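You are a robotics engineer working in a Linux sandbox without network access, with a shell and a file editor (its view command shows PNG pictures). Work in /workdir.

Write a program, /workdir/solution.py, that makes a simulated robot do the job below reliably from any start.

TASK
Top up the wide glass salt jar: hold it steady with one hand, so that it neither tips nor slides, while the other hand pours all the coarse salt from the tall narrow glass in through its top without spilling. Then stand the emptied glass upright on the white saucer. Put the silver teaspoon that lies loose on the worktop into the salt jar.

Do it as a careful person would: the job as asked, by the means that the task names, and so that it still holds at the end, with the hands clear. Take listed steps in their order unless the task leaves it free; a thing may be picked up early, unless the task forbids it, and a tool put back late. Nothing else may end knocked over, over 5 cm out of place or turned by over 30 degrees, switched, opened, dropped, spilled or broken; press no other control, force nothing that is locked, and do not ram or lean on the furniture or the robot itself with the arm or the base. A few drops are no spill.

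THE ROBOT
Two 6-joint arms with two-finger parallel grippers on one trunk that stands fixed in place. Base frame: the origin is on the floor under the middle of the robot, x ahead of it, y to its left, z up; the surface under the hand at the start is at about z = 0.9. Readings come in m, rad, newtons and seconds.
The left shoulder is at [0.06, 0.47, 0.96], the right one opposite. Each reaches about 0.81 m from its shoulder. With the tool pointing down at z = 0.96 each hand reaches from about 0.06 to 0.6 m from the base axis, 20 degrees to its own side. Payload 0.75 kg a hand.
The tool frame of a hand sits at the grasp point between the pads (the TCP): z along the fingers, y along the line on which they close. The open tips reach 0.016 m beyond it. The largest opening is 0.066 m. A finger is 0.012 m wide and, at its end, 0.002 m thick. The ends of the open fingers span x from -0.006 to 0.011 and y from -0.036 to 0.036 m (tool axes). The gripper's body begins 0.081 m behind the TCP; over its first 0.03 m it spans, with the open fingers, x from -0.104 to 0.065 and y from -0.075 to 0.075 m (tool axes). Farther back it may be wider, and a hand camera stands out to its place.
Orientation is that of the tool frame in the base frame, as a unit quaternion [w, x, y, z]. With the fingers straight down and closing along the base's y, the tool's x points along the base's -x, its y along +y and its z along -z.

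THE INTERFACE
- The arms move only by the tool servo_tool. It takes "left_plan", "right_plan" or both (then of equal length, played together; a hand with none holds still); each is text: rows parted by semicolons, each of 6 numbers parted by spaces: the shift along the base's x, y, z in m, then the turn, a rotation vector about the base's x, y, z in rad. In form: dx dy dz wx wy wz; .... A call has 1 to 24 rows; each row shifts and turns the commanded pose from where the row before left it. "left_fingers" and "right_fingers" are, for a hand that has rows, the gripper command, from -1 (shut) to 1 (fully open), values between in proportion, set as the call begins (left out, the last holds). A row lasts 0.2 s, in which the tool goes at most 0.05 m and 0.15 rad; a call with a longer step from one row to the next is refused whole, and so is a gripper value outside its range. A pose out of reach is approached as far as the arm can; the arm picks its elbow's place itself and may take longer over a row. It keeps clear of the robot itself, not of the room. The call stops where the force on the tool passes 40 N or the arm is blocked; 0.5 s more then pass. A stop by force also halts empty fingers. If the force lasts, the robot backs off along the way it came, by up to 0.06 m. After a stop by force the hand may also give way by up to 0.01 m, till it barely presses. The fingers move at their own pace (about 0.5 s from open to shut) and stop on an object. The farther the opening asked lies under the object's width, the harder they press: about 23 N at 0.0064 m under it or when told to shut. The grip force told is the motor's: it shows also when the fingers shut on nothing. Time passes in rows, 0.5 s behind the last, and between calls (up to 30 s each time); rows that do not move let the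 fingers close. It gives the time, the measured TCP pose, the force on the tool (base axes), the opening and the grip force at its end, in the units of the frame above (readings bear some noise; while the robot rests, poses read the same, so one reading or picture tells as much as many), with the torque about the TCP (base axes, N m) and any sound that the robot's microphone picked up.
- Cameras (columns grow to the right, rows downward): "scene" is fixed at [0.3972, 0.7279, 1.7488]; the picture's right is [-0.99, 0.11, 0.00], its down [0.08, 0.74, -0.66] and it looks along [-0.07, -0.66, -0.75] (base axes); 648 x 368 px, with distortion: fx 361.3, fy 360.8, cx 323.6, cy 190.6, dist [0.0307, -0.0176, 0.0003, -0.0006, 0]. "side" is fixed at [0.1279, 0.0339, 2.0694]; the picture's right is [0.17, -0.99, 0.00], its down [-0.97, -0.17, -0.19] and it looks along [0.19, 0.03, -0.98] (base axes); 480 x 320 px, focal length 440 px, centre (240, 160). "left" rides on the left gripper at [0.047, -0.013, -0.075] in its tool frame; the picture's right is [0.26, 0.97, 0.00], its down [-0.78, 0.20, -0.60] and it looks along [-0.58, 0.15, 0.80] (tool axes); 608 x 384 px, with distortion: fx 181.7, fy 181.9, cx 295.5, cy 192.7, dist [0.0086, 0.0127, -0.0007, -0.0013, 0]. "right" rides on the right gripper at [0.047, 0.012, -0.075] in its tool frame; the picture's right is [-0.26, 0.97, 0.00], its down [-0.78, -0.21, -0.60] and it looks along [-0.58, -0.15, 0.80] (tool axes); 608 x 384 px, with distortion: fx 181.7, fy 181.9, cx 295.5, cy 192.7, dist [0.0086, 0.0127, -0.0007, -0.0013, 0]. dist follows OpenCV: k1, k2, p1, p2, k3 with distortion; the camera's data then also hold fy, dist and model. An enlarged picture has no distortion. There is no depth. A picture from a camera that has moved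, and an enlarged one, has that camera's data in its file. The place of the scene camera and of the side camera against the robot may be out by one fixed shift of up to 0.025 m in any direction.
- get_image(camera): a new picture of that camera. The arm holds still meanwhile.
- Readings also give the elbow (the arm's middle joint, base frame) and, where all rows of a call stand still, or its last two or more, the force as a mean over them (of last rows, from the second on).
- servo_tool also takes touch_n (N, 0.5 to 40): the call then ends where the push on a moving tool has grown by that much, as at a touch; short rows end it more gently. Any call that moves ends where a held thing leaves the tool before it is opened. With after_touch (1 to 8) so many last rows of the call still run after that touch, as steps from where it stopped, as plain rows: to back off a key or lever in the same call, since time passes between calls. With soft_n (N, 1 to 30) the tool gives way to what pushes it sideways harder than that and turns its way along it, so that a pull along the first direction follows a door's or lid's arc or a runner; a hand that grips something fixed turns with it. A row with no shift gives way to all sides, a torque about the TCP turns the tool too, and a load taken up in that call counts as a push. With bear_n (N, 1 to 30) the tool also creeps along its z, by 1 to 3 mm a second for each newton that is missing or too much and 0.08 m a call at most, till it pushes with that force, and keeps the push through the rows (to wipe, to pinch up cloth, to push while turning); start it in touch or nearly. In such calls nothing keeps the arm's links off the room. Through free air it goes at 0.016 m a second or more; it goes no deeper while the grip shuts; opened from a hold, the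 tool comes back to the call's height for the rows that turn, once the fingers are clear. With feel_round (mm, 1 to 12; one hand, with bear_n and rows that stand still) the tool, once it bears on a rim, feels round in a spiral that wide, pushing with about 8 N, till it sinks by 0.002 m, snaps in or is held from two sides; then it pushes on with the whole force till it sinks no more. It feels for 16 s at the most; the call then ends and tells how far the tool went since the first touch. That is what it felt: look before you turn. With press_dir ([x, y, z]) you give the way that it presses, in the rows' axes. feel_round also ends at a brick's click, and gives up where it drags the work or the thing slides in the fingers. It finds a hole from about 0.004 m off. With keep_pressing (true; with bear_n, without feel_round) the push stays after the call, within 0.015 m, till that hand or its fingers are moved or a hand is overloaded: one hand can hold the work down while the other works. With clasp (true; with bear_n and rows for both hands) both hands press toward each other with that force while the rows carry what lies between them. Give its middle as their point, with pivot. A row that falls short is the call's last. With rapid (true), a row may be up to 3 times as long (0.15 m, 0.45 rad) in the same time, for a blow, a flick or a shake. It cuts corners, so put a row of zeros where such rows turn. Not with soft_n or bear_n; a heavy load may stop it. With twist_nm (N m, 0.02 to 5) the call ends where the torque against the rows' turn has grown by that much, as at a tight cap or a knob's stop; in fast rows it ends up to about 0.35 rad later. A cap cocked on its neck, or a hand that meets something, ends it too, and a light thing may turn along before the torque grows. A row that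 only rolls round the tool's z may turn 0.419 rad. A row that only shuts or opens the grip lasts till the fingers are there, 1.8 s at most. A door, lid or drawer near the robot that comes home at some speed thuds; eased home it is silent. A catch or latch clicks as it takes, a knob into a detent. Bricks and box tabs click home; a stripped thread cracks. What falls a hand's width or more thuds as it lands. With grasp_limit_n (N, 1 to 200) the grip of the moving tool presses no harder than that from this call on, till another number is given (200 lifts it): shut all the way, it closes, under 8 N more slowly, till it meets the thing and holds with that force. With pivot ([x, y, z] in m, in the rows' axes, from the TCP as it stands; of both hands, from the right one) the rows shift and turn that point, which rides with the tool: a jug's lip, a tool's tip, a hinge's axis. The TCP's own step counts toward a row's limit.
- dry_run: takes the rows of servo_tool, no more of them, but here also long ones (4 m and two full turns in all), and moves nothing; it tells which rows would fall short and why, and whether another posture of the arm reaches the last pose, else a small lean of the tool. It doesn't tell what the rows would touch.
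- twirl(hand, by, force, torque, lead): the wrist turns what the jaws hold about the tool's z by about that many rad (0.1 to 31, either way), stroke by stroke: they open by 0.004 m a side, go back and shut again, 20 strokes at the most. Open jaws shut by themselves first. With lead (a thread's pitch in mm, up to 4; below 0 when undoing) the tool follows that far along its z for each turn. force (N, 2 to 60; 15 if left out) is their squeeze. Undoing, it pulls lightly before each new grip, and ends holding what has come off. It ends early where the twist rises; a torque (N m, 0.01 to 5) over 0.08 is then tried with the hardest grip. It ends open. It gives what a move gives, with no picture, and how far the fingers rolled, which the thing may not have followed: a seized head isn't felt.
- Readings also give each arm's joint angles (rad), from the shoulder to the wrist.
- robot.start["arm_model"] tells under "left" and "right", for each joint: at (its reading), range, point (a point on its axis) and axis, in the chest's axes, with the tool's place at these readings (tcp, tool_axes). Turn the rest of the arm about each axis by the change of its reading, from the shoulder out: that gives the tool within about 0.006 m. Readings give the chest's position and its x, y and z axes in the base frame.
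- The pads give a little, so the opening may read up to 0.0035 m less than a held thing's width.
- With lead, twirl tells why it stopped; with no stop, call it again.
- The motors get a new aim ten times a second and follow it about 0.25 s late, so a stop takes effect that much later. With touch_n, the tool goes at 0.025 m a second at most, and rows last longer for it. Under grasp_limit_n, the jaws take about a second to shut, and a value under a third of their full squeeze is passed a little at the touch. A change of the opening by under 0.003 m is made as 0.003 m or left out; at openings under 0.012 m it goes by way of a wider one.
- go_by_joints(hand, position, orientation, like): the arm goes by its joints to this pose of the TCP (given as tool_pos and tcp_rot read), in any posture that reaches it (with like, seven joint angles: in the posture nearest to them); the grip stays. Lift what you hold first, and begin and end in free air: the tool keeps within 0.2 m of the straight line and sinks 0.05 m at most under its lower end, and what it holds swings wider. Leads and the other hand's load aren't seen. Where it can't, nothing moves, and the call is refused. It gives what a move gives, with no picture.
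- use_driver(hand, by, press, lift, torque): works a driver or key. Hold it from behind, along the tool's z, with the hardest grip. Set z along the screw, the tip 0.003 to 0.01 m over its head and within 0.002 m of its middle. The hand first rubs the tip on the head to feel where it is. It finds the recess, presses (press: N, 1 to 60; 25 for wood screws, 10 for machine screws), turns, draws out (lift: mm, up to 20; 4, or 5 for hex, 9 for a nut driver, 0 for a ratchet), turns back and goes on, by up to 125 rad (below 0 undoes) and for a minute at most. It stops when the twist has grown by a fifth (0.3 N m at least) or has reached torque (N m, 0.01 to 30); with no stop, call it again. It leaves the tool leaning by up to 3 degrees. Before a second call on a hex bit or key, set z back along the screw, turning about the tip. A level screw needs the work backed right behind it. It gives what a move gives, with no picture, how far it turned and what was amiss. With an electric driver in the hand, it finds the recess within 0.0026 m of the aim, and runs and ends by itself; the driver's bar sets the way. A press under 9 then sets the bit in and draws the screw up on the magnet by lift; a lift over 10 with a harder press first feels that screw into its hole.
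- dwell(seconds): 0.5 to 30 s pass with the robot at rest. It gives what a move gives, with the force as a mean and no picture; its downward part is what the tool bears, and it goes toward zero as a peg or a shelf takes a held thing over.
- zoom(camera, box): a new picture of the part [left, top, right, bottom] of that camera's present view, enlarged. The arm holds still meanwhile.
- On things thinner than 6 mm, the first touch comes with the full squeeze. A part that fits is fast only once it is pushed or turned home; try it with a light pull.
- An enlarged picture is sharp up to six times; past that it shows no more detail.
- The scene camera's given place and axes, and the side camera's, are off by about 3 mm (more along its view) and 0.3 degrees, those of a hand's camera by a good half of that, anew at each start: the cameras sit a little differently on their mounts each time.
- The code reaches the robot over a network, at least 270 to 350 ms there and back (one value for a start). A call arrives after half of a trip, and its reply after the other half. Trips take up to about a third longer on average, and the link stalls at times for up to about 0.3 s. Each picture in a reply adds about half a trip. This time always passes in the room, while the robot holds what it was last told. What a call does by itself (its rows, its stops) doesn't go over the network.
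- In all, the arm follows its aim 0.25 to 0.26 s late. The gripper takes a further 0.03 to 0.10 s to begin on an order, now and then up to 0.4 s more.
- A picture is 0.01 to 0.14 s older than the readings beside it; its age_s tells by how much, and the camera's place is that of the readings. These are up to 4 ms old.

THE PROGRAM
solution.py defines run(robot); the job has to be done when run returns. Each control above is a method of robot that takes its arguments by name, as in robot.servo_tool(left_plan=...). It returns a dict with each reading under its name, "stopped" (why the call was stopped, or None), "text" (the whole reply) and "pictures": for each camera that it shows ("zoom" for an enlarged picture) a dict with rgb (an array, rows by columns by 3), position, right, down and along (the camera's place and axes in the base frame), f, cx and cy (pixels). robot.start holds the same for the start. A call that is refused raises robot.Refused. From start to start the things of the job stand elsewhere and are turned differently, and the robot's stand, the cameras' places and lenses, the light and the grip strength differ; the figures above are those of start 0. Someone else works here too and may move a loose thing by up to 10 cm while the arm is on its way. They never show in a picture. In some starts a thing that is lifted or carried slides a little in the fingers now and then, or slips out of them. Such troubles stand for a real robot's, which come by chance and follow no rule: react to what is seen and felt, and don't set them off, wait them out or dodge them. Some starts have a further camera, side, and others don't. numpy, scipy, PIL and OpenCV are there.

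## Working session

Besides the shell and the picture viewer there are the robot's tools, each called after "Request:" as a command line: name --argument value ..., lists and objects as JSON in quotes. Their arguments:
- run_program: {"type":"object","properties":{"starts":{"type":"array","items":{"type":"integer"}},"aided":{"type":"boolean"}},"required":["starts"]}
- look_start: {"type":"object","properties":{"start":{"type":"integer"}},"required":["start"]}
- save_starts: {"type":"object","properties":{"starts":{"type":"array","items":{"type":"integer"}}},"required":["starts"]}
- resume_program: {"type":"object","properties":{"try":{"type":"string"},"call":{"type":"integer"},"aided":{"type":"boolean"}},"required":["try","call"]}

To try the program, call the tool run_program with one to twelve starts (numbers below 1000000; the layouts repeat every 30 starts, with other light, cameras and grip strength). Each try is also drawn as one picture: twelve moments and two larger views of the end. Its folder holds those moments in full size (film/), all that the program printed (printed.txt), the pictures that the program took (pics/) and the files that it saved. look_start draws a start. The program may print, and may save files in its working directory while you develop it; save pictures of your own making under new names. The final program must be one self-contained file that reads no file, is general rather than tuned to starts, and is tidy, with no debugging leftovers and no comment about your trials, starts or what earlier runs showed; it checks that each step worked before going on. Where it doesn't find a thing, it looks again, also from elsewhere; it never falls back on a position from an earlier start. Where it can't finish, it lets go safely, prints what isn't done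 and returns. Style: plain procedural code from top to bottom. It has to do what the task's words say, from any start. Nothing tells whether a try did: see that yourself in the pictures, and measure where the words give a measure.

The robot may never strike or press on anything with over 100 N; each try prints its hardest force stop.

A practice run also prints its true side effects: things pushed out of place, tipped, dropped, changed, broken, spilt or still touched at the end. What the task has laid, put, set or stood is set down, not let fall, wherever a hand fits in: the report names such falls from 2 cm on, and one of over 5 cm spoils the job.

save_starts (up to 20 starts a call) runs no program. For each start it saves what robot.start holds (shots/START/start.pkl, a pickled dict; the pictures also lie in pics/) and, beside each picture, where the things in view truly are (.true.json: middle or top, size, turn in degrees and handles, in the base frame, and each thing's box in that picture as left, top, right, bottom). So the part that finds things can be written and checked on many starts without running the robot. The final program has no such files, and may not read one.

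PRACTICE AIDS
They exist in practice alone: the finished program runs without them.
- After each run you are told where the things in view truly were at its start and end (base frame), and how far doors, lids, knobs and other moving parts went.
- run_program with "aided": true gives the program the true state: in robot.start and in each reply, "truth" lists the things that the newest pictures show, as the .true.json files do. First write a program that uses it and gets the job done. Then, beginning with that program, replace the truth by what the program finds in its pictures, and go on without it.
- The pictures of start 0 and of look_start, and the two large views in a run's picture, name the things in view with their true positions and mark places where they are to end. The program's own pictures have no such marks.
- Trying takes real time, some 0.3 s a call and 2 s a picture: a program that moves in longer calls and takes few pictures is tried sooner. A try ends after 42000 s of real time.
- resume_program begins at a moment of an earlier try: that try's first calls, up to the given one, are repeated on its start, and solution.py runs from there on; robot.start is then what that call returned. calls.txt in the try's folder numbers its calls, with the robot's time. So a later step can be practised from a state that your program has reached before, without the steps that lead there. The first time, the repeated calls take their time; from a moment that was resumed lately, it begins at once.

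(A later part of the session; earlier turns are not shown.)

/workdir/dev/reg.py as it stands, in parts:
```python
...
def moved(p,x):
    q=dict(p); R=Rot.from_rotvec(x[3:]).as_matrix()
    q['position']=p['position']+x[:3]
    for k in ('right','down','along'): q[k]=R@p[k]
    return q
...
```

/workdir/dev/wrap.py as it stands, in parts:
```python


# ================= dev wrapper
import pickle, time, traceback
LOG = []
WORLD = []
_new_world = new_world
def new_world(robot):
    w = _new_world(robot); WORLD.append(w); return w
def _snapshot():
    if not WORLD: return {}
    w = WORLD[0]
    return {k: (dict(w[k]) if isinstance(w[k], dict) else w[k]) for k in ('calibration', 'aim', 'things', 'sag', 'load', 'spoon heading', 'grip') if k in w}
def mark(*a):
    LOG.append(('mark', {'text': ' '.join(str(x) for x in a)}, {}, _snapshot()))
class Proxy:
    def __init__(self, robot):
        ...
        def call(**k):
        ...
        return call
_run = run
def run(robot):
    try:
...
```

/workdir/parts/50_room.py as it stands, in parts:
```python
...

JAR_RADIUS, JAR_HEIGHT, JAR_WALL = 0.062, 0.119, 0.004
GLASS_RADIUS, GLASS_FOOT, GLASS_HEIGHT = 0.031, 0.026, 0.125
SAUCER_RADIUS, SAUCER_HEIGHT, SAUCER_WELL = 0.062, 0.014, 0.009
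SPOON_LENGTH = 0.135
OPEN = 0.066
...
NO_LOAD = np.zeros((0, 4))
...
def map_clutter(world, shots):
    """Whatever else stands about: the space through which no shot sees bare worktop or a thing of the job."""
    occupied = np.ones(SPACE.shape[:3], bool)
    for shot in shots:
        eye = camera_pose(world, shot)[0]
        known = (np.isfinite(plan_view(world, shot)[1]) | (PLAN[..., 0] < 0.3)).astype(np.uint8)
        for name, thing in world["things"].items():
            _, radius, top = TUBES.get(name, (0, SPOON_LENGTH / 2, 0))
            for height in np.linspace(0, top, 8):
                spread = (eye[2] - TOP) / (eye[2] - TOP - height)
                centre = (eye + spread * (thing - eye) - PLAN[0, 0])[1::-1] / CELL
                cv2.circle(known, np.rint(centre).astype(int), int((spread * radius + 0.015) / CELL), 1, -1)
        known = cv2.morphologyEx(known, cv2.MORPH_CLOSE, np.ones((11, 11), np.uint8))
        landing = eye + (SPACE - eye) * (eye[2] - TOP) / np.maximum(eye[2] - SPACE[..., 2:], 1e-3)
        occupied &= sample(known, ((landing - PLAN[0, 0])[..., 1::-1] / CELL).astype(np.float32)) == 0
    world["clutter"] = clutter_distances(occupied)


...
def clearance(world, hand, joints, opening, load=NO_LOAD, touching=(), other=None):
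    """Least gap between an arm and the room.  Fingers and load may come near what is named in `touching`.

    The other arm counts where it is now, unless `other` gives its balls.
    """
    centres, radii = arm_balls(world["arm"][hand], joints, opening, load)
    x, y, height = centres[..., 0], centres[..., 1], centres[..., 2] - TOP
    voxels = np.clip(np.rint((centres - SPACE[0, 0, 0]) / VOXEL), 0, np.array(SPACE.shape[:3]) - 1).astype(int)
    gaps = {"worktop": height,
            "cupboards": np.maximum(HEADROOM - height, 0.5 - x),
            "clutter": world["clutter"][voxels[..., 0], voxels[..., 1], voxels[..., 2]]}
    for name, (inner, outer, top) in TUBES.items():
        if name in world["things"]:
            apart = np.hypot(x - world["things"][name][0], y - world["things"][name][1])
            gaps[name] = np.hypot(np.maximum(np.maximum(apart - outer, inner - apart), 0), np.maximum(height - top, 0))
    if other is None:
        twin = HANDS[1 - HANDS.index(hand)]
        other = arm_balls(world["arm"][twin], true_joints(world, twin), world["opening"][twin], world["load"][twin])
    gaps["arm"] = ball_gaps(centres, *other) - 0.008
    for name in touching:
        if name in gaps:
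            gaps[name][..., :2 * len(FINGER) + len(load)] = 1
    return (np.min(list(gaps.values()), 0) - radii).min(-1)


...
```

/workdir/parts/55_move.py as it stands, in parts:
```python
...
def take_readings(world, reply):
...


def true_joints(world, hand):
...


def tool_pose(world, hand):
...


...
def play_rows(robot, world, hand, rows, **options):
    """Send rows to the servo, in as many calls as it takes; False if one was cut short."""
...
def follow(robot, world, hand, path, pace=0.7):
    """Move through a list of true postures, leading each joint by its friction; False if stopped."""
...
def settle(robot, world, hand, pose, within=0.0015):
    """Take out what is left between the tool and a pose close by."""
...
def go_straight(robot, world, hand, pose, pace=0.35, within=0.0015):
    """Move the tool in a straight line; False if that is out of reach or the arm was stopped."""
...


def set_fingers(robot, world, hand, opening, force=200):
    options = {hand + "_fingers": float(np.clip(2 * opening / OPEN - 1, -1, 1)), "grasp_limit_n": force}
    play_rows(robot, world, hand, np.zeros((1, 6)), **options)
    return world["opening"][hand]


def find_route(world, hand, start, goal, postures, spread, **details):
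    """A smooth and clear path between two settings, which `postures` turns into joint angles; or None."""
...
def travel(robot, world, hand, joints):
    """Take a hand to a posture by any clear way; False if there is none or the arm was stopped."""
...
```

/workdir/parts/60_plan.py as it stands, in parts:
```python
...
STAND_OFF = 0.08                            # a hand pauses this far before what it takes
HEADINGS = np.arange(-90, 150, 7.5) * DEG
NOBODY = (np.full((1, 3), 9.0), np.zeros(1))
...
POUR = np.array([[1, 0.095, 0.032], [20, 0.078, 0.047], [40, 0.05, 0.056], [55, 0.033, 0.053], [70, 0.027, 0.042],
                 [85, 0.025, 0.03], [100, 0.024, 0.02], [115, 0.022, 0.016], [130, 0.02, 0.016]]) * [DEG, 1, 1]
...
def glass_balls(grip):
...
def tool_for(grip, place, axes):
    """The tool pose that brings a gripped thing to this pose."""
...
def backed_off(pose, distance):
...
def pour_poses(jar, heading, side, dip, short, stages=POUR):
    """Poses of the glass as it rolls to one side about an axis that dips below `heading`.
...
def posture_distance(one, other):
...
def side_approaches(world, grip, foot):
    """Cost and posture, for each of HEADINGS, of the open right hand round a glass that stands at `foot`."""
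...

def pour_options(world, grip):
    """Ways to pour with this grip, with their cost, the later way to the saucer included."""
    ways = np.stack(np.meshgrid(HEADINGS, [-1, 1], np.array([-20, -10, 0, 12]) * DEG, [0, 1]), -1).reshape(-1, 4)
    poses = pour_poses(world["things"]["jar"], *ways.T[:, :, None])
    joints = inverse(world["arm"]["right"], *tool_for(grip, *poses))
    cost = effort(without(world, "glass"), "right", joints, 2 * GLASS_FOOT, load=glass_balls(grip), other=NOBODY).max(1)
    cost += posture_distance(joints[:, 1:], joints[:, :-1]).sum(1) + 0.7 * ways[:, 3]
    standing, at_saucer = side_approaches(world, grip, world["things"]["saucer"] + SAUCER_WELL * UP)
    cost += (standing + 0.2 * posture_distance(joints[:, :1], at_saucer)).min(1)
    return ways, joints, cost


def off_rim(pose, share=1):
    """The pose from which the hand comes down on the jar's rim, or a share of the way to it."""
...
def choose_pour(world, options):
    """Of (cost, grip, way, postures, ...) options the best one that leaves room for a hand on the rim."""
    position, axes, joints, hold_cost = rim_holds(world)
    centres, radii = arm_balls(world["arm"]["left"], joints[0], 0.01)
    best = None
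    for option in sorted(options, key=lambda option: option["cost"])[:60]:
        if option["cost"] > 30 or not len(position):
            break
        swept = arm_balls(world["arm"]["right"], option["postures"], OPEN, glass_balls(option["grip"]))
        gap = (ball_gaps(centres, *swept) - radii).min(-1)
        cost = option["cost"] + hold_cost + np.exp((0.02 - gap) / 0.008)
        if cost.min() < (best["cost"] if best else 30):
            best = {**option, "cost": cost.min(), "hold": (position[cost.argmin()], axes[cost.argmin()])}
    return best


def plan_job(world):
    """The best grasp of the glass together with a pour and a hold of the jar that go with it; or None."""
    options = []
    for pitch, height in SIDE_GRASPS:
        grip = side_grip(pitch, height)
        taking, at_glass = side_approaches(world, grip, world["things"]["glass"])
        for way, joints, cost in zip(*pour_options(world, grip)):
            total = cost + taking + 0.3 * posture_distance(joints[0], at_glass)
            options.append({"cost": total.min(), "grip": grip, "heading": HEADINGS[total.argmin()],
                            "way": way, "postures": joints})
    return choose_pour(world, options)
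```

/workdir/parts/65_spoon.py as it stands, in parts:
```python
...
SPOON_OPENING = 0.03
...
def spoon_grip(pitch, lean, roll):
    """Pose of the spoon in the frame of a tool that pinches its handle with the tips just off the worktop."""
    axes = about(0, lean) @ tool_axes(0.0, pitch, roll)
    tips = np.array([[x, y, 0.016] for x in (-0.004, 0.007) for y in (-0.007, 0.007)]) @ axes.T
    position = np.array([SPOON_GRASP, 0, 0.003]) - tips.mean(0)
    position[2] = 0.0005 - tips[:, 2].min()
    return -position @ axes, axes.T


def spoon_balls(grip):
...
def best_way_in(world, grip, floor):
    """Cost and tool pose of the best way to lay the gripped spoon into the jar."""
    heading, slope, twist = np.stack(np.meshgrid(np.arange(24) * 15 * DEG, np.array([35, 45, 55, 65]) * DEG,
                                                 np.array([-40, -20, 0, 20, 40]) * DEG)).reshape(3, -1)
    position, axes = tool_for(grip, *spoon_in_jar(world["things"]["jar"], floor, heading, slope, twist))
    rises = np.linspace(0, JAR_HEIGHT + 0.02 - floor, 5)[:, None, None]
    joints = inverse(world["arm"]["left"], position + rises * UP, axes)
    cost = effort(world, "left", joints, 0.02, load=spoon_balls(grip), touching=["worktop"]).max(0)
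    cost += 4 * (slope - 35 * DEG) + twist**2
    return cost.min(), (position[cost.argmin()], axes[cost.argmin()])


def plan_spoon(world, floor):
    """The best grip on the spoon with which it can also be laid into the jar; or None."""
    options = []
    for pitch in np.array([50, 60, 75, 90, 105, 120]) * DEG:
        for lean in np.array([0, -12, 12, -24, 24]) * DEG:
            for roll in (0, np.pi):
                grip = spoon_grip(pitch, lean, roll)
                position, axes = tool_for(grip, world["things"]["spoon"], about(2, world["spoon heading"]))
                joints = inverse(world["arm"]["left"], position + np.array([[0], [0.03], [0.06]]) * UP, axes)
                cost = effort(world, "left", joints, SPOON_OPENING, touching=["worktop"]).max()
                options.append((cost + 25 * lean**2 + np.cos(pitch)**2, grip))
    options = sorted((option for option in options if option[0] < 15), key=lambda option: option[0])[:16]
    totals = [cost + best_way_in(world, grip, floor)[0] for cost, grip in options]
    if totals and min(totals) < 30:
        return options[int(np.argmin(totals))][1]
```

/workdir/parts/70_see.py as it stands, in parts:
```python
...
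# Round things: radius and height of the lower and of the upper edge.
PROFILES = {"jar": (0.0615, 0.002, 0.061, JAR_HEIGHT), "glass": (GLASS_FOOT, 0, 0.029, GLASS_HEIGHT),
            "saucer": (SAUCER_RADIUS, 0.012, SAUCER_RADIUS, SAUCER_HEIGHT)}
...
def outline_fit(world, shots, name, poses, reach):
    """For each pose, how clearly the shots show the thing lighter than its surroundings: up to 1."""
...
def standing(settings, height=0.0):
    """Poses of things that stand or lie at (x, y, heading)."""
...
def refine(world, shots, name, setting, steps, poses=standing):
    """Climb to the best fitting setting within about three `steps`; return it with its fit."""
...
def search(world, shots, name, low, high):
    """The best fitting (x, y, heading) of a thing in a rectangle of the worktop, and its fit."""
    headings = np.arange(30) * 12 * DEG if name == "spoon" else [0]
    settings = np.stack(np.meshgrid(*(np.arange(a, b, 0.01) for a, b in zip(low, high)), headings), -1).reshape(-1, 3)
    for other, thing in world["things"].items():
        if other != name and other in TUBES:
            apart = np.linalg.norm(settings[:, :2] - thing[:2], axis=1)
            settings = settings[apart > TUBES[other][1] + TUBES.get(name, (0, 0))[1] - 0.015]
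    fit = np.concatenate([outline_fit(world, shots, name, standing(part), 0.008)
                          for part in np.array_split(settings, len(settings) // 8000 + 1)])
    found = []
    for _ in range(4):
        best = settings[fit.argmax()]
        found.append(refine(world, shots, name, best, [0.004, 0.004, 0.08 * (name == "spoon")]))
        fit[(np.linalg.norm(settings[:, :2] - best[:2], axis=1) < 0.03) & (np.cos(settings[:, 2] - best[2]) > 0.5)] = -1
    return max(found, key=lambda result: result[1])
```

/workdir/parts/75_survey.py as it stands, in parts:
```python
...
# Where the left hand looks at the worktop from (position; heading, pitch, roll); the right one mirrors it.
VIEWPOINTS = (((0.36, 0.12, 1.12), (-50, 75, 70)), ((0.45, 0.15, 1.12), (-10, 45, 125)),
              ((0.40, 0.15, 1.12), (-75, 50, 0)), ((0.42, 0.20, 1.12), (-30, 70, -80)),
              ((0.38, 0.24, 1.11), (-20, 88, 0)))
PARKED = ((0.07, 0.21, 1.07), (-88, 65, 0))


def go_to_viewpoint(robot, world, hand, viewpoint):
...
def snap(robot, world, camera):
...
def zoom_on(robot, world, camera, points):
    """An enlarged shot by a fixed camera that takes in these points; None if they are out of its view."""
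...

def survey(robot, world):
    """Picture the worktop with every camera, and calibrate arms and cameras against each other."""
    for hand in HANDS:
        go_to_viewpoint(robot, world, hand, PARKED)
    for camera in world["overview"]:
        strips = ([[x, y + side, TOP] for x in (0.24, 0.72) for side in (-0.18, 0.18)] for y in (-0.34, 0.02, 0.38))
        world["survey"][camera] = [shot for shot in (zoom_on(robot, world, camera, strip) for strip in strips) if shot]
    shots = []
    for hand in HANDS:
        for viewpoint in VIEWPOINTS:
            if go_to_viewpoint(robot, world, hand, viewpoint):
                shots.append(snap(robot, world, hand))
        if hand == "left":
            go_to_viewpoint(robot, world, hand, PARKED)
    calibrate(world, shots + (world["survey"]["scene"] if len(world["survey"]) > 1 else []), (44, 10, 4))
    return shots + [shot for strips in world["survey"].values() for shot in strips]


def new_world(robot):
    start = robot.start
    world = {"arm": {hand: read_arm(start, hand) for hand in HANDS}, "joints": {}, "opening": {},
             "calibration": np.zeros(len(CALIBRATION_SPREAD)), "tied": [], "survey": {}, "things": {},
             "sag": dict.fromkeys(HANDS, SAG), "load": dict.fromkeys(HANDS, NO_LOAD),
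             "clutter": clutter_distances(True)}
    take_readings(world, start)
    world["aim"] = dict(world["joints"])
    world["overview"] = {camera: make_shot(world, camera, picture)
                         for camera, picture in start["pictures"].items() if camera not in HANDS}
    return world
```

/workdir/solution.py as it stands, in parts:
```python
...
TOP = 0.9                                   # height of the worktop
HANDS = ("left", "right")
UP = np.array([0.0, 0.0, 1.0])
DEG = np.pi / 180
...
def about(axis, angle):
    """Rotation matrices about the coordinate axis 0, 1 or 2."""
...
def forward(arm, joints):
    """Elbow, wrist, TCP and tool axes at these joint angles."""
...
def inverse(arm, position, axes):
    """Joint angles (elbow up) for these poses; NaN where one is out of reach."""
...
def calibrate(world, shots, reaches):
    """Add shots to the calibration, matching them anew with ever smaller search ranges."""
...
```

View /workdir/v/m1.png

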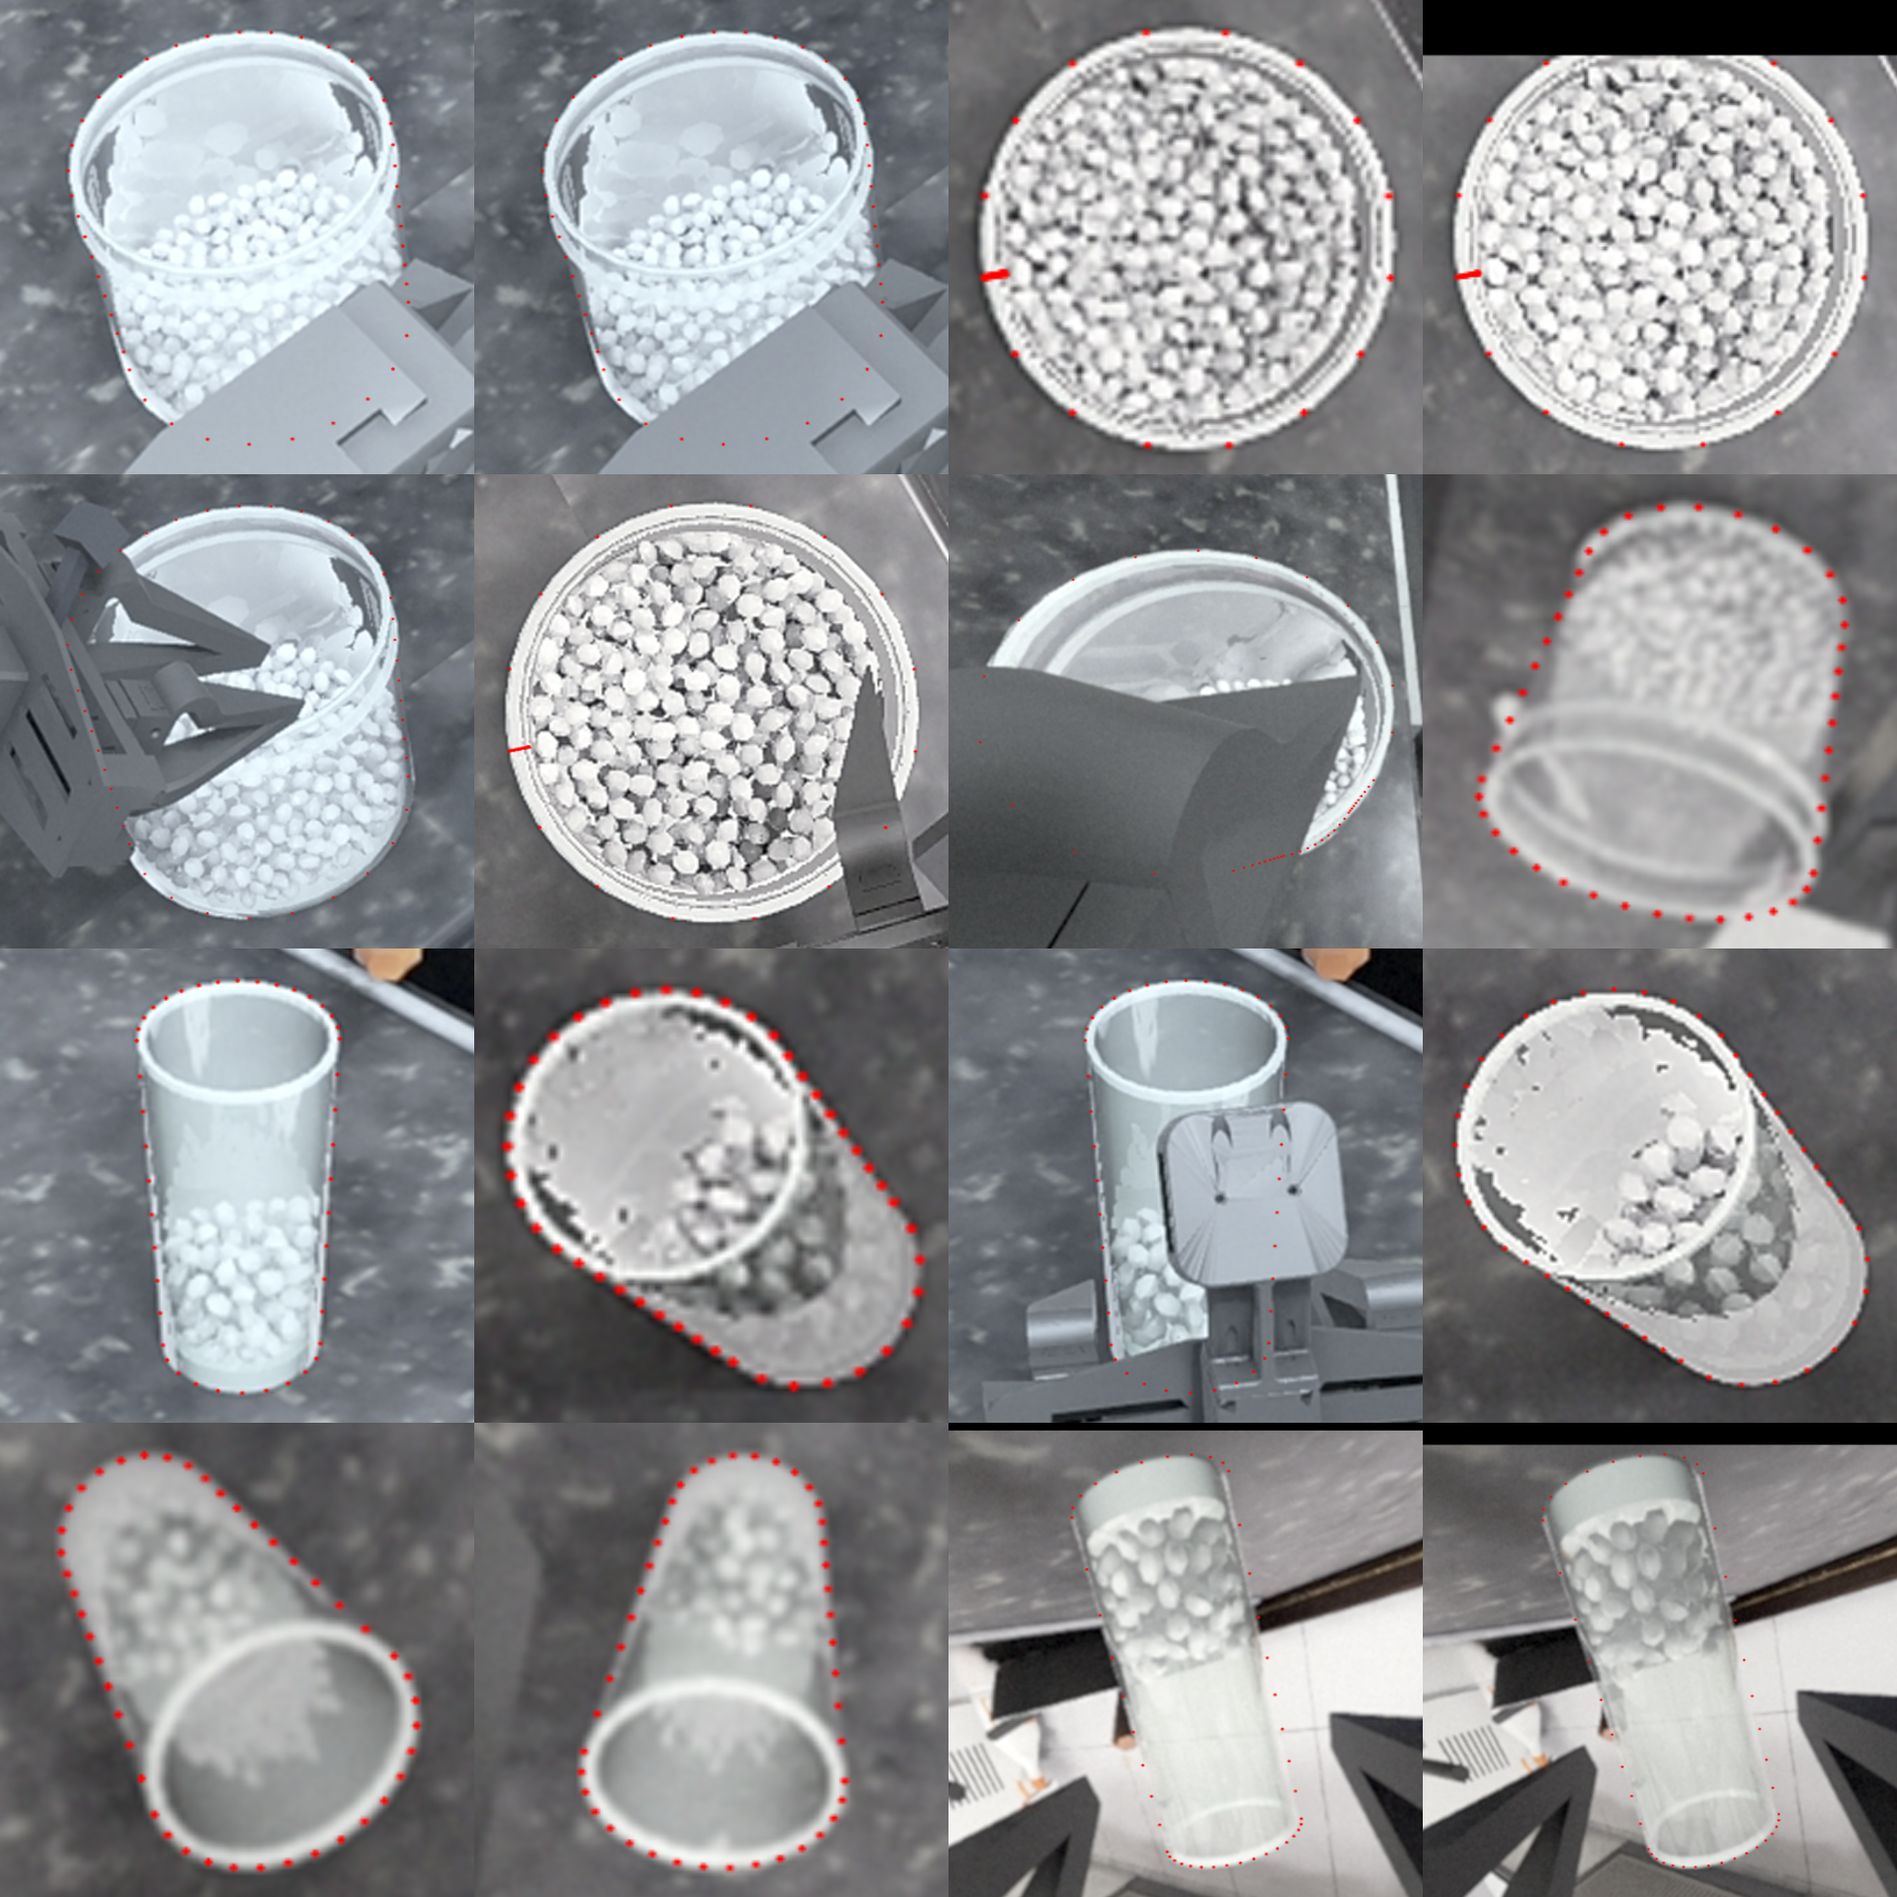

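```bash
cd /workdir && python3 - <<'E'
def sub(p,*pairs):
    s=open(p).read()
    for a,b in pairs:
        assert a in s,(p,a)
        s=s.replace(a,b)
    open(p,'w').write(s)
sub('parts/50_room.py',
 ('JAR_RADIUS, JAR_HEIGHT, JAR_WALL = 0.062, 0.119, 0.004','JAR_RADIUS, JAR_HEIGHT, JAR_WALL = 0.063, 0.119, 0.005'),
 ('0.062, 0.014, 0.009','0.062, 0.014, 0.0065'),
 ('for name, thing in world["things"].items():\n            _, radius','for name, (thing, _) in world["things"].items():\n            _, radius'),
 ('''            apart = np.hypot(x - world["things"][name][0], y - world["things"][name][1])
            gaps[name] = np.hypot(np.maximum(np.maximum(apart - outer, inner - apart), 0), np.maximum(height - top, 0))
''','''            foot = world["things"][name][0]
            apart = np.hypot(x - foot[0], y - foot[1])
            gaps[name] = np.hypot(np.maximum(np.maximum(apart - outer, inner - apart), 0),
                                  np.maximum(centres[..., 2] - foot[2] - top, 0))
'''))
sub('parts/60_plan.py',
 ('world["things"]["jar"]','world["things"]["jar"][0]'),
 ('world["things"]["saucer"]','world["things"]["saucer"][0]'),
 ('world["things"]["glass"]','world["things"]["glass"][0]'),
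 ('def pour_options(world, grip):','def pour_options(world, grip, other=NOBODY):'),
 ('load=glass_balls(grip), other=NOBODY).max(1)','load=glass_balls(grip), other=other).max(1)'),
 ('''def plan_job(world):
    """The best grasp of the glass together with a pour and a hold of the jar that go with it; or None."""''',
 '''def plan_hold(world):
    """The best pour with the glass as it is gripped, together with a hold of the jar; or None."""
    grip, now = world["grip"], true_joints(world, "right")
    return choose_pour(world, [{"cost": cost + 0.3 * posture_distance(joints[0], now), "grip": grip, "postures": joints}
                               for _, joints, cost in zip(*pour_options(world, grip))])


def plan_grasp(world):
    """The best grasp of the glass that also allows a pour and a hold of the jar; or None."""'''),
 ('''"heading": HEADINGS[total.argmin()],
                            "way": way, "postures": joints})''','''"heading": HEADINGS[total.argmin()], "postures": joints})'''),
 ('for way, joints, cost in zip(*pour_options(world, grip)):','for _, joints, cost in zip(*pour_options(world, grip)):'),
 ('Of (cost, grip, way, postures, ...) options the best one','Of several ways to pour, the best one'))
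sub('parts/65_spoon.py',
 ('for x in (-0.004, 0.007)','for x in (-0.006, 0.011)'),
 ('world["things"]["jar"]','world["things"]["jar"][0]'),
 ('world["things"]["spoon"], about(2, world["spoon heading"])','*world["things"]["spoon"]'),
 ('position[2] = 0.0005 - tips[:, 2].min()','position[2] = -tips[:, 2].min()'),('with the tips just off the worktop','with the tips on the worktop'))
sub('parts/70_see.py',
 ('''{"jar": (0.0615, 0.002, 0.061, JAR_HEIGHT), "glass": (GLASS_FOOT, 0, 0.029, GLASS_HEIGHT),''','''{"jar": (0.0605, 0.002, JAR_RADIUS, 0.118), "glass": (GLASS_FOOT, 0.002, 0.0305, GLASS_HEIGHT),'''),
 ('for other, thing in world["things"].items():','for other, (thing, _) in world["things"].items():'))
sub('parts/75_survey.py',
 ('''VIEWPOINTS = (((0.36, 0.12, 1.12), (-50, 75, 70)), ((0.45, 0.15, 1.12), (-10, 45, 125)),
              ((0.40, 0.15, 1.12), (-75, 50, 0)), ((0.42, 0.20, 1.12), (-30, 70, -80)),
              ((0.38, 0.24, 1.11), (-20, 88, 0)))''','''VIEWPOINTS = (((0.26, 0.08, 1.14), (25, 20, -160)), ((0.28, -0.03, 1.12), (-40, 20, 135)),
              ((0.29, -0.07, 1.13), (-95, 20, -30)), ((0.27, 0.02, 1.11), (-115, 65, -165)),
              ((0.47, 0.42, 1.12), (-95, 45, -10)))'''),
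 ('''def survey(robot, world):
    """Picture the worktop with every camera, and calibrate arms and cameras against each other."""
    for hand in HANDS:
        go_to_viewpoint(robot, world, hand, PARKED)
    for camera in world["overview"]:
        strips = ([[x, y + side, TOP] for x in (0.24, 0.72) for side in (-0.18, 0.18)] for y in (-0.34, 0.02, 0.38))
        world["survey"][camera] = [shot for shot in (zoom_on(robot, world, camera, strip) for strip in strips) if shot]
    shots = []
    for hand in HANDS:
        for viewpoint in VIEWPOINTS:
            if go_to_viewpoint(robot, world, hand, viewpoint):
                shots.append(snap(robot, world, hand))
        if hand == "left":
            go_to_viewpoint(robot, world, hand, PARKED)
    calibrate(world, shots + (world["survey"]["scene"] if len(world["survey"]) > 1 else []), (44, 10, 4))
    return shots + [shot for strips in world["survey"].values() for shot in strips]
''','''def picture_worktop(robot, world):
    """Shots of the worktop in strips, by each fixed camera."""
    strips = [[[x, y + side, TOP] for x in (0.24, 0.72) for side in (-0.18, 0.18)] for y in (-0.34, 0.02, 0.38)]
    return {camera: [shot for shot in (zoom_on(robot, world, camera, strip) for strip in strips) if shot]
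            for camera in world["overview"]}


def tour(robot, world, hand, viewpoints):
    return [snap(robot, world, hand) for viewpoint in viewpoints if go_to_viewpoint(robot, world, hand, viewpoint)]


def find_things(world, shots, names):
    """Search the whole worktop for these things; True if all are found."""
    for name in names:
        world["things"].pop(name, None)
    for name in names:
        setting, fit = search(world, shots, name, (0.22, -0.52), (0.72, 0.54))
        if fit > FOUND:
            world["things"][name] = standing(setting)
    return all(name in world["things"] for name in names)


def survey(robot, world):
    """Picture the worktop with every camera, calibrate arms and cameras by that, and find the things."""
    for hand in HANDS:
        go_to_viewpoint(robot, world, hand, PARKED)
    world["survey"], world["tied"] = picture_worktop(robot, world), []
    shots = tour(robot, world, "left", VIEWPOINTS)
    go_to_viewpoint(robot, world, "left", PARKED)
    shots += tour(robot, world, "right", VIEWPOINTS)
    calibrate(world, shots + (world["survey"]["scene"] if len(world["survey"]) > 1 else []), (44, 10, 4))
    for hand in HANDS:
        if sum(bool(shot["ties"]) for shot in shots if shot["camera"] == hand) < 3:
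            return False
    shots += sum(world["survey"].values(), [])
    if not find_things(world, shots, ("saucer", "jar", "glass", "spoon")):
        return False
    map_clutter(world, shots)
    return True


def look_round(robot, world, hands=()):
    """Look whether the loose things are still in their places, and follow those that were moved."""
    corners = [thing + [x, y, z] for thing, _ in world["things"].values()
               for x in (-0.16, 0.16) for y in (-0.16, 0.16) for z in (0, 0.12)]
    shots = [snap(robot, world, hand) for hand in hands]
    shots += [shot for shot in (zoom_on(robot, world, camera, corners) for camera in world["overview"]) if shot]
    for name in world["loose"] & set(world["things"]):
        place, axes = world["things"][name]
        still = outline_fit(world, shots, name, (place[None], axes[None]), 0.003)[0]
        if still < 0.55:
            setting, fit = search(world, shots, name, place[:2] - 0.13, place[:2] + 0.13)
            if fit > max(FOUND, still + 0.1):
                world["things"][name] = standing(setting)
    return shots


def close_look(world, shot, name):
    """Set a thing's place by a hand's camera alone, which is free of the arm's errors; False if it isn't there."""
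    place, axes = world["things"][name]
    setting = np.array([place[0], place[1], np.arctan2(axes[1, 0], axes[0, 0])])
    setting, fit = refine(world, [shot], name, setting, [0.002, 0.002, 0.03 * (name == "spoon")])
    if fit > SEEN:
        world["things"][name] = standing(setting)
    return fit > SEEN
'''),
 ('"things": {},\n','"things": {},\n             "loose": {"jar", "glass", "saucer", "spoon"}, "holding": dict.fromkeys(HANDS),\n'),
 ('PARKED = ((0.07, 0.21, 1.07), (-88, 65, 0))','PARKED = ((0.07, 0.21, 1.07), (-88, 65, 0))\nFOUND, SEEN = 0.35, 0.2                     # least fit of an outline: in a search, and in one close look'))
sub('parts/55_move.py',
 ('''def set_fingers(''','''def raised(pose, height):
    return pose[0] + height * UP, pose[1]


def nudge_aim(robot, world, hand, height):
    arm = world["arm"][hand]
    aim = inverse(arm, *raised(forward(arm, world["aim"][hand])[2:], height))
    if np.isfinite(aim).all():
        world["aim"][hand] = aim
        return play_rows(robot, world, hand, np.array([[0, 0, height, 0, 0, 0]]))


def sink_to_touch(robot, world, hand, depth, step=0.002):
    """Sink in small steps till the hand no longer follows, then ease the push; False if nothing was met."""
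    start, least = tool_pose(world, hand)[0][2], 0
    for sunk in np.arange(step, depth + 2 * step, step):
        if not nudge_aim(robot, world, hand, -step):
            return False
        lag = sunk - (start - tool_pose(world, hand)[0][2])
        least = min(least, lag)
        if lag - least > 0.0025:
            return nudge_aim(robot, world, hand, lag - least)
    return False


def set_fingers('''))
E
cat > parts/80_job.py <<'E'


# ---------------------------------------------------------------- the glass and the jar

RIM_OPENING = 0.034


def held_pose(world, hand, grip):
    """Pose of a gripped thing."""
    position, axes = tool_pose(world, hand)
    return position + axes @ grip[0], axes @ grip[1]


def grip_of(world, hand, pose):
    """Pose of a thing in the tool's frame."""
    position, axes = tool_pose(world, hand)
    return (pose[0] - position) @ axes, axes.T @ pose[1]


def has_moved(world, name, before):
    return np.linalg.norm(world["things"][name][0] - before[0]) > 0.012 or world["things"][name][1][:, 0] @ before[1][:, 0] < 0.98


def come_to(robot, world, hand, name, pose):
    """Bring a hand to a pose before a thing, and see that the thing is still there."""
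    before = world["things"][name]
    joints = inverse(world["arm"][hand], *pose)
    if not (np.isfinite(joints).all() and travel(robot, world, hand, joints)):
        return False
    shots = look_round(robot, world, [hand])
    return close_look(world, shots[0], name) and not has_moved(world, name, before)


def take_glass(robot, world, grip, heading):
    """Grip the standing glass from the side."""
    def grasp(distance):
        return backed_off(tool_for(grip, world["things"]["glass"][0], about(2, heading)), distance)

    set_fingers(robot, world, "right", OPEN)
    if not (come_to(robot, world, "right", "glass", grasp(STAND_OFF))
            and go_straight(robot, world, "right", grasp(0.055))
            and close_look(world, snap(robot, world, "right"), "glass")
            and settle(robot, world, "right", grasp(0.055))
            and go_straight(robot, world, "right", grasp(0), 0.25, 0.003)):
        return False
    world["holding"]["right"], world["taken from"] = "glass", world["things"].pop("glass")[0]
    foot, axes = grip_of(world, "right", (world["taken from"], about(2, heading)))
    world["grip"] = foot - (foot[1] - 0.06 * axes[1, 2] * -1) * np.array([0, 1, 0]), axes
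    world["load"]["right"] = glass_balls(world["grip"])
    set_fingers(robot, world, "right", 0)
    return has_glass(world)


def has_glass(world):
    return world["holding"]["right"] == "glass" and 0.045 < world["opening"]["right"] < 0.063


def hold_jar(robot, world):
    """Pinch the jar's rim with the left hand, where it leaves room for the pour."""
    plan = plan_hold(world)
    if plan is None:
        return False
    offset, axes = plan["hold"][0] - world["things"]["jar"][0], plan["hold"][1]

    def hold(share):
        return off_rim((world["things"]["jar"][0] + offset, axes), share)

    set_fingers(robot, world, "left", RIM_OPENING)
    if not come_to(robot, world, "left", "jar", hold(1)):
        return False
    world["holding"]["left"] = "jar"
    if not (go_straight(robot, world, "left", hold(0.6), 0.25, 0.003) and go_straight(robot, world, "left", hold(0), 0.25)):
        return False
    return 0.002 < set_fingers(robot, world, "left", 0, force=8) < 0.018


def release_jar(robot, world):
    if world["holding"]["left"] == "jar":
        set_fingers(robot, world, "left", RIM_OPENING)
        go_straight(robot, world, "left", off_rim(tool_pose(world, "left")), within=0.01)
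        world["holding"]["left"] = None


def carry_glass(robot, world, foot, heading):
    """Carry the glass, upright, till its foot is at this place."""
    def postures(settings):
        return inverse(world["arm"]["right"], *tool_for(world["grip"], settings[..., :3], about(2, settings[..., 3])))

    place, axes = held_pose(world, "right", world["grip"])
    if place[2] < TOP + 0.018:
        if not go_straight(robot, world, "right", raised(tool_pose(world, "right"), TOP + 0.022 - place[2]), within=0.01):
            return False
        place, axes = held_pose(world, "right", world["grip"])
    path = find_route(world, "right", np.r_[place, np.arctan2(axes[1, 0], axes[0, 0])], np.r_[foot, heading], postures,
                      np.array([0.08, 0.08, 0.1, 0.3]))
    return path is not None and follow(robot, world, "right", path, 0.5) and has_glass(world)


def check_grip(robot, world, shots):
    """See how the glass sits in the fingers now; it may have slid or swung."""
    place, axes = held_pose(world, "right", world["grip"])
    pivot = 0.06 * UP

    def poses(settings):
        swung = axes @ about(1, settings[..., 2])
        return place + (pivot + settings[..., :2] @ [[1, 0, 0], [0, 0, 1]]) @ axes.T - swung @ pivot, swung

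    setting, fit = refine(world, shots, "glass", np.zeros(3), [0.005, 0.005, 0.08], poses)
    mark("grip", np.round(setting * 1000), fit, outline_fit(world, shots, "glass", poses(np.zeros((1, 3))), 0.003)[0])
    if fit > max(SEEN, outline_fit(world, shots, "glass", poses(np.zeros((1, 3))), 0.003)[0] + 0.08):
        world["grip"] = grip_of(world, "right", poses(setting))
        world["load"]["right"] = glass_balls(world["grip"])


def pour_salt(robot, world):
    """Take the glass, hold the jar, and pour till the glass is empty."""
    for _ in range(3):
        plan = plan_grasp(world)
        if plan is None or take_glass(robot, world, plan["grip"], plan["heading"]) or world["holding"]["right"]:
            break
    if not has_glass(world):
        return False
    for _ in range(3):
        held = hold_jar(robot, world)
        if held or world["holding"]["left"]:
            break
    if not held:
        return False
    close_look(world, snap(robot, world, "left"), "jar")
    ways, joints, cost = pour_options(world, world["grip"], None)
    best = (cost + 0.3 * posture_distance(joints[:, 0], true_joints(world, "right"))).argmin()
    poses = pour_poses(world["things"]["jar"][0], *ways[best][:, None])
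    if cost[best] > 40 or not carry_glass(robot, world, poses[0][0], ways[best][0]):
        return False
    check_grip(robot, world, look_round(robot, world, ["right"]))
    path = inverse(world["arm"]["right"], *tool_for(world["grip"], *poses))
    if not np.isfinite(path).all():
        return False
    poured = follow(robot, world, "right", path[:6], 0.5) and follow(robot, world, "right", path[6:], 0.15)
    if poured:
        take_readings(world, robot.dwell(seconds=2))
        snap(robot, world, "right")
    tilt = np.arccos(held_pose(world, "right", world["grip"])[1][2, 2])
    follow(robot, world, "right", path[POUR[:, 0] < tilt + 0.01][::-1], 0.6)
    return poured and has_glass(world)


def set_glass_down(robot, world, foot, heading):
    """Lower the glass, which hangs over this place, till it stands; let go and draw back."""
    pose = tool_for(world["grip"], foot, about(2, heading))
    if not (go_straight(robot, world, "right", raised(pose, 0.02), within=0.002)
            and go_straight(robot, world, "right", raised(pose, 0.006), 0.15, 0.01)):
        return False
    sink_to_touch(robot, world, "right", 0.016)
    let_go_of_glass(robot, world, foot[2])
    return True


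def let_go_of_glass(robot, world, height):
    place = held_pose(world, "right", world["grip"])[0]
    set_fingers(robot, world, "right", OPEN)
    world["things"]["glass"] = np.array([place[0], place[1], height]), np.eye(3)
    world["holding"]["right"], world["load"]["right"] = None, NO_LOAD
    go_straight(robot, world, "right", backed_off(tool_pose(world, "right"), STAND_OFF), 0.3, 0.01)


def stand_glass(robot, world):
    """Stand the emptied glass on the saucer."""
    release_jar(robot, world)
    go_to_viewpoint(robot, world, "left", ((0.42, 0.2, 1.12), (-95, 70, 0)))
    if not has_glass(world):
        return False
    for _ in range(3):
        saucer = world["things"]["saucer"]
        cost, joints = side_approaches(world, world["grip"], saucer[0] + SAUCER_WELL * UP)
        heading = HEADINGS[(cost + 0.3 * posture_distance(joints, true_joints(world, "right"))).argmin()]
        if not carry_glass(robot, world, saucer[0] + 0.04 * UP, heading):
            return False
        check_grip(robot, world, look_round(robot, world, HANDS))
        if not has_moved(world, "saucer", saucer):
            break
    else:
        return False
    if not set_glass_down(robot, world, world["things"]["saucer"][0] + SAUCER_WELL * UP, heading):
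        return False
    world["loose"] -= {"glass", "saucer"}
    look_round(robot, world, HANDS)
    go_to_viewpoint(robot, world, "right", PARKED)
    return True
E
cat > parts/85_spoonjob.py <<'E'


# ---------------------------------------------------------------- the spoon

def take_spoon(robot, world, floor):
    """Pinch the spoon's handle and lift it."""
    grip = plan_spoon(world, floor)
    if grip is None:
        return False

    def grasp(height):
        return raised(tool_for(grip, *world["things"]["spoon"]), height)

    set_fingers(robot, world, "left", SPOON_OPENING)
    if not (come_to(robot, world, "left", "spoon", grasp(0.05))
            and go_straight(robot, world, "left", grasp(0.02), within=0.002)
            and close_look(world, snap(robot, world, "left"), "spoon")
            and go_straight(robot, world, "left", grasp(0.005), 0.15, 0.003)):
        return False
    sink_to_touch(robot, world, "left", 0.012)
    world["spoon grip"] = grip_of(world, "left", world["things"]["spoon"])
    set_fingers(robot, world, "left", 0)
    go_straight(robot, world, "left", grasp(0.05), 0.25, 0.01)
    if not 0.005 < world["opening"]["left"] < 0.016:
        return False
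    del world["things"]["spoon"]
    world["holding"]["left"], world["load"]["left"] = "spoon", spoon_balls(world["spoon grip"])
    return True


def put_spoon(robot, world):
    floor = 0.01
    if not take_spoon(robot, world, floor):
        return False
    cost, pose = best_way_in(world, world["spoon grip"], floor)
    print('way in', cost)
    if not travel(robot, world, "left", inverse(world["arm"]["left"], *raised(pose, 0.135))):
        return False
    J = world["things"]["jar"][0]
    for z in (0.11, 0.08, 0.06, 0.04, 0.02, 0.0):
        go_straight(robot, world, "left", raised(pose, z), 0.2, 0.01)
        mark('into', z)
        snap(robot, world, "left")
        for c in world["overview"]: zoom_on(robot, world, c, [J + [x, y, h] for x in (-.08, .08) for y in (-.08, .08) for h in (0, .18)])
        if abs(LOG[-4 - (len(world["overview"]) > 1)][2]["left_contact_force"][2]) > 25: break
    set_fingers(robot, world, "left", 0.024)
    world["holding"]["left"], world["load"]["left"] = None, NO_LOAD
    go_straight(robot, world, "left", raised(pose, 0.135), within=0.01)
    go_to_viewpoint(robot, world, "left", PARKED)
    for c in world["overview"]: zoom_on(robot, world, c, [J + [x, y, h] for x in (-.08, .08) for y in (-.08, .08) for h in (0, .18)])
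    return True


def run(robot):
    world = new_world(robot)
    for step in (survey, pour_salt, stand_glass, put_spoon):
        ok = step(robot, world)
        mark(step.__name__, ok)
        print(step.__name__, ok)
        if step is survey and not ok:
            return
E
python3 - <<'E'
p='/workdir/dev/wrap.py'
s=open(p).read()
s=s.replace("('calibration', 'aim', 'things', 'sag', 'load', 'spoon heading', 'grip')","('calibration', 'aim', 'things', 'sag', 'load', 'spoon grip', 'grip', 'holding')")
s=s.replace("_run = run\n",'''def _traced(name, show=lambda a, r: r):
    f = globals()[name]
    def g(*a, **k):
        r = f(*a, **k)
        mark(name, *[x for x in a if isinstance(x, str)], '->', show(a, r))
        return r
    globals()[name] = g
for _n in ('take_glass', 'hold_jar', 'come_to', 'carry_glass', 'set_glass_down', 'take_spoon', 'sink_to_touch', 'travel', 'set_fingers', 'close_look'):
    _traced(_n)
_traced('search', lambda a, r: '%s %.2f' % (np.round(r[0], 4), r[1]))
_traced('plan_grasp', lambda a, r: r and '%.1f h%.0f' % (r['cost'], r['heading'] / DEG))
_traced('plan_hold', lambda a, r: r and '%.1f' % r['cost'])
_run = run
''')
open(p,'w').write(s)
E
cat > build.sh <<'E'
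#!/bin/bash
cd /workdir
if [ "$1" = final ]; then cat parts/*.py > solution.py; else cat parts/*.py dev/wrap.py > solution.py; fi
python3 -c "import solution" && wc -l solution.py; rm -rf __pycache__
E
chmod +x build.sh; ./build.sh; python3 -m pyflakes solution.py 2>&1 | head
```

```text
1260 solution.py
python3.13: No module named pyflakes
```

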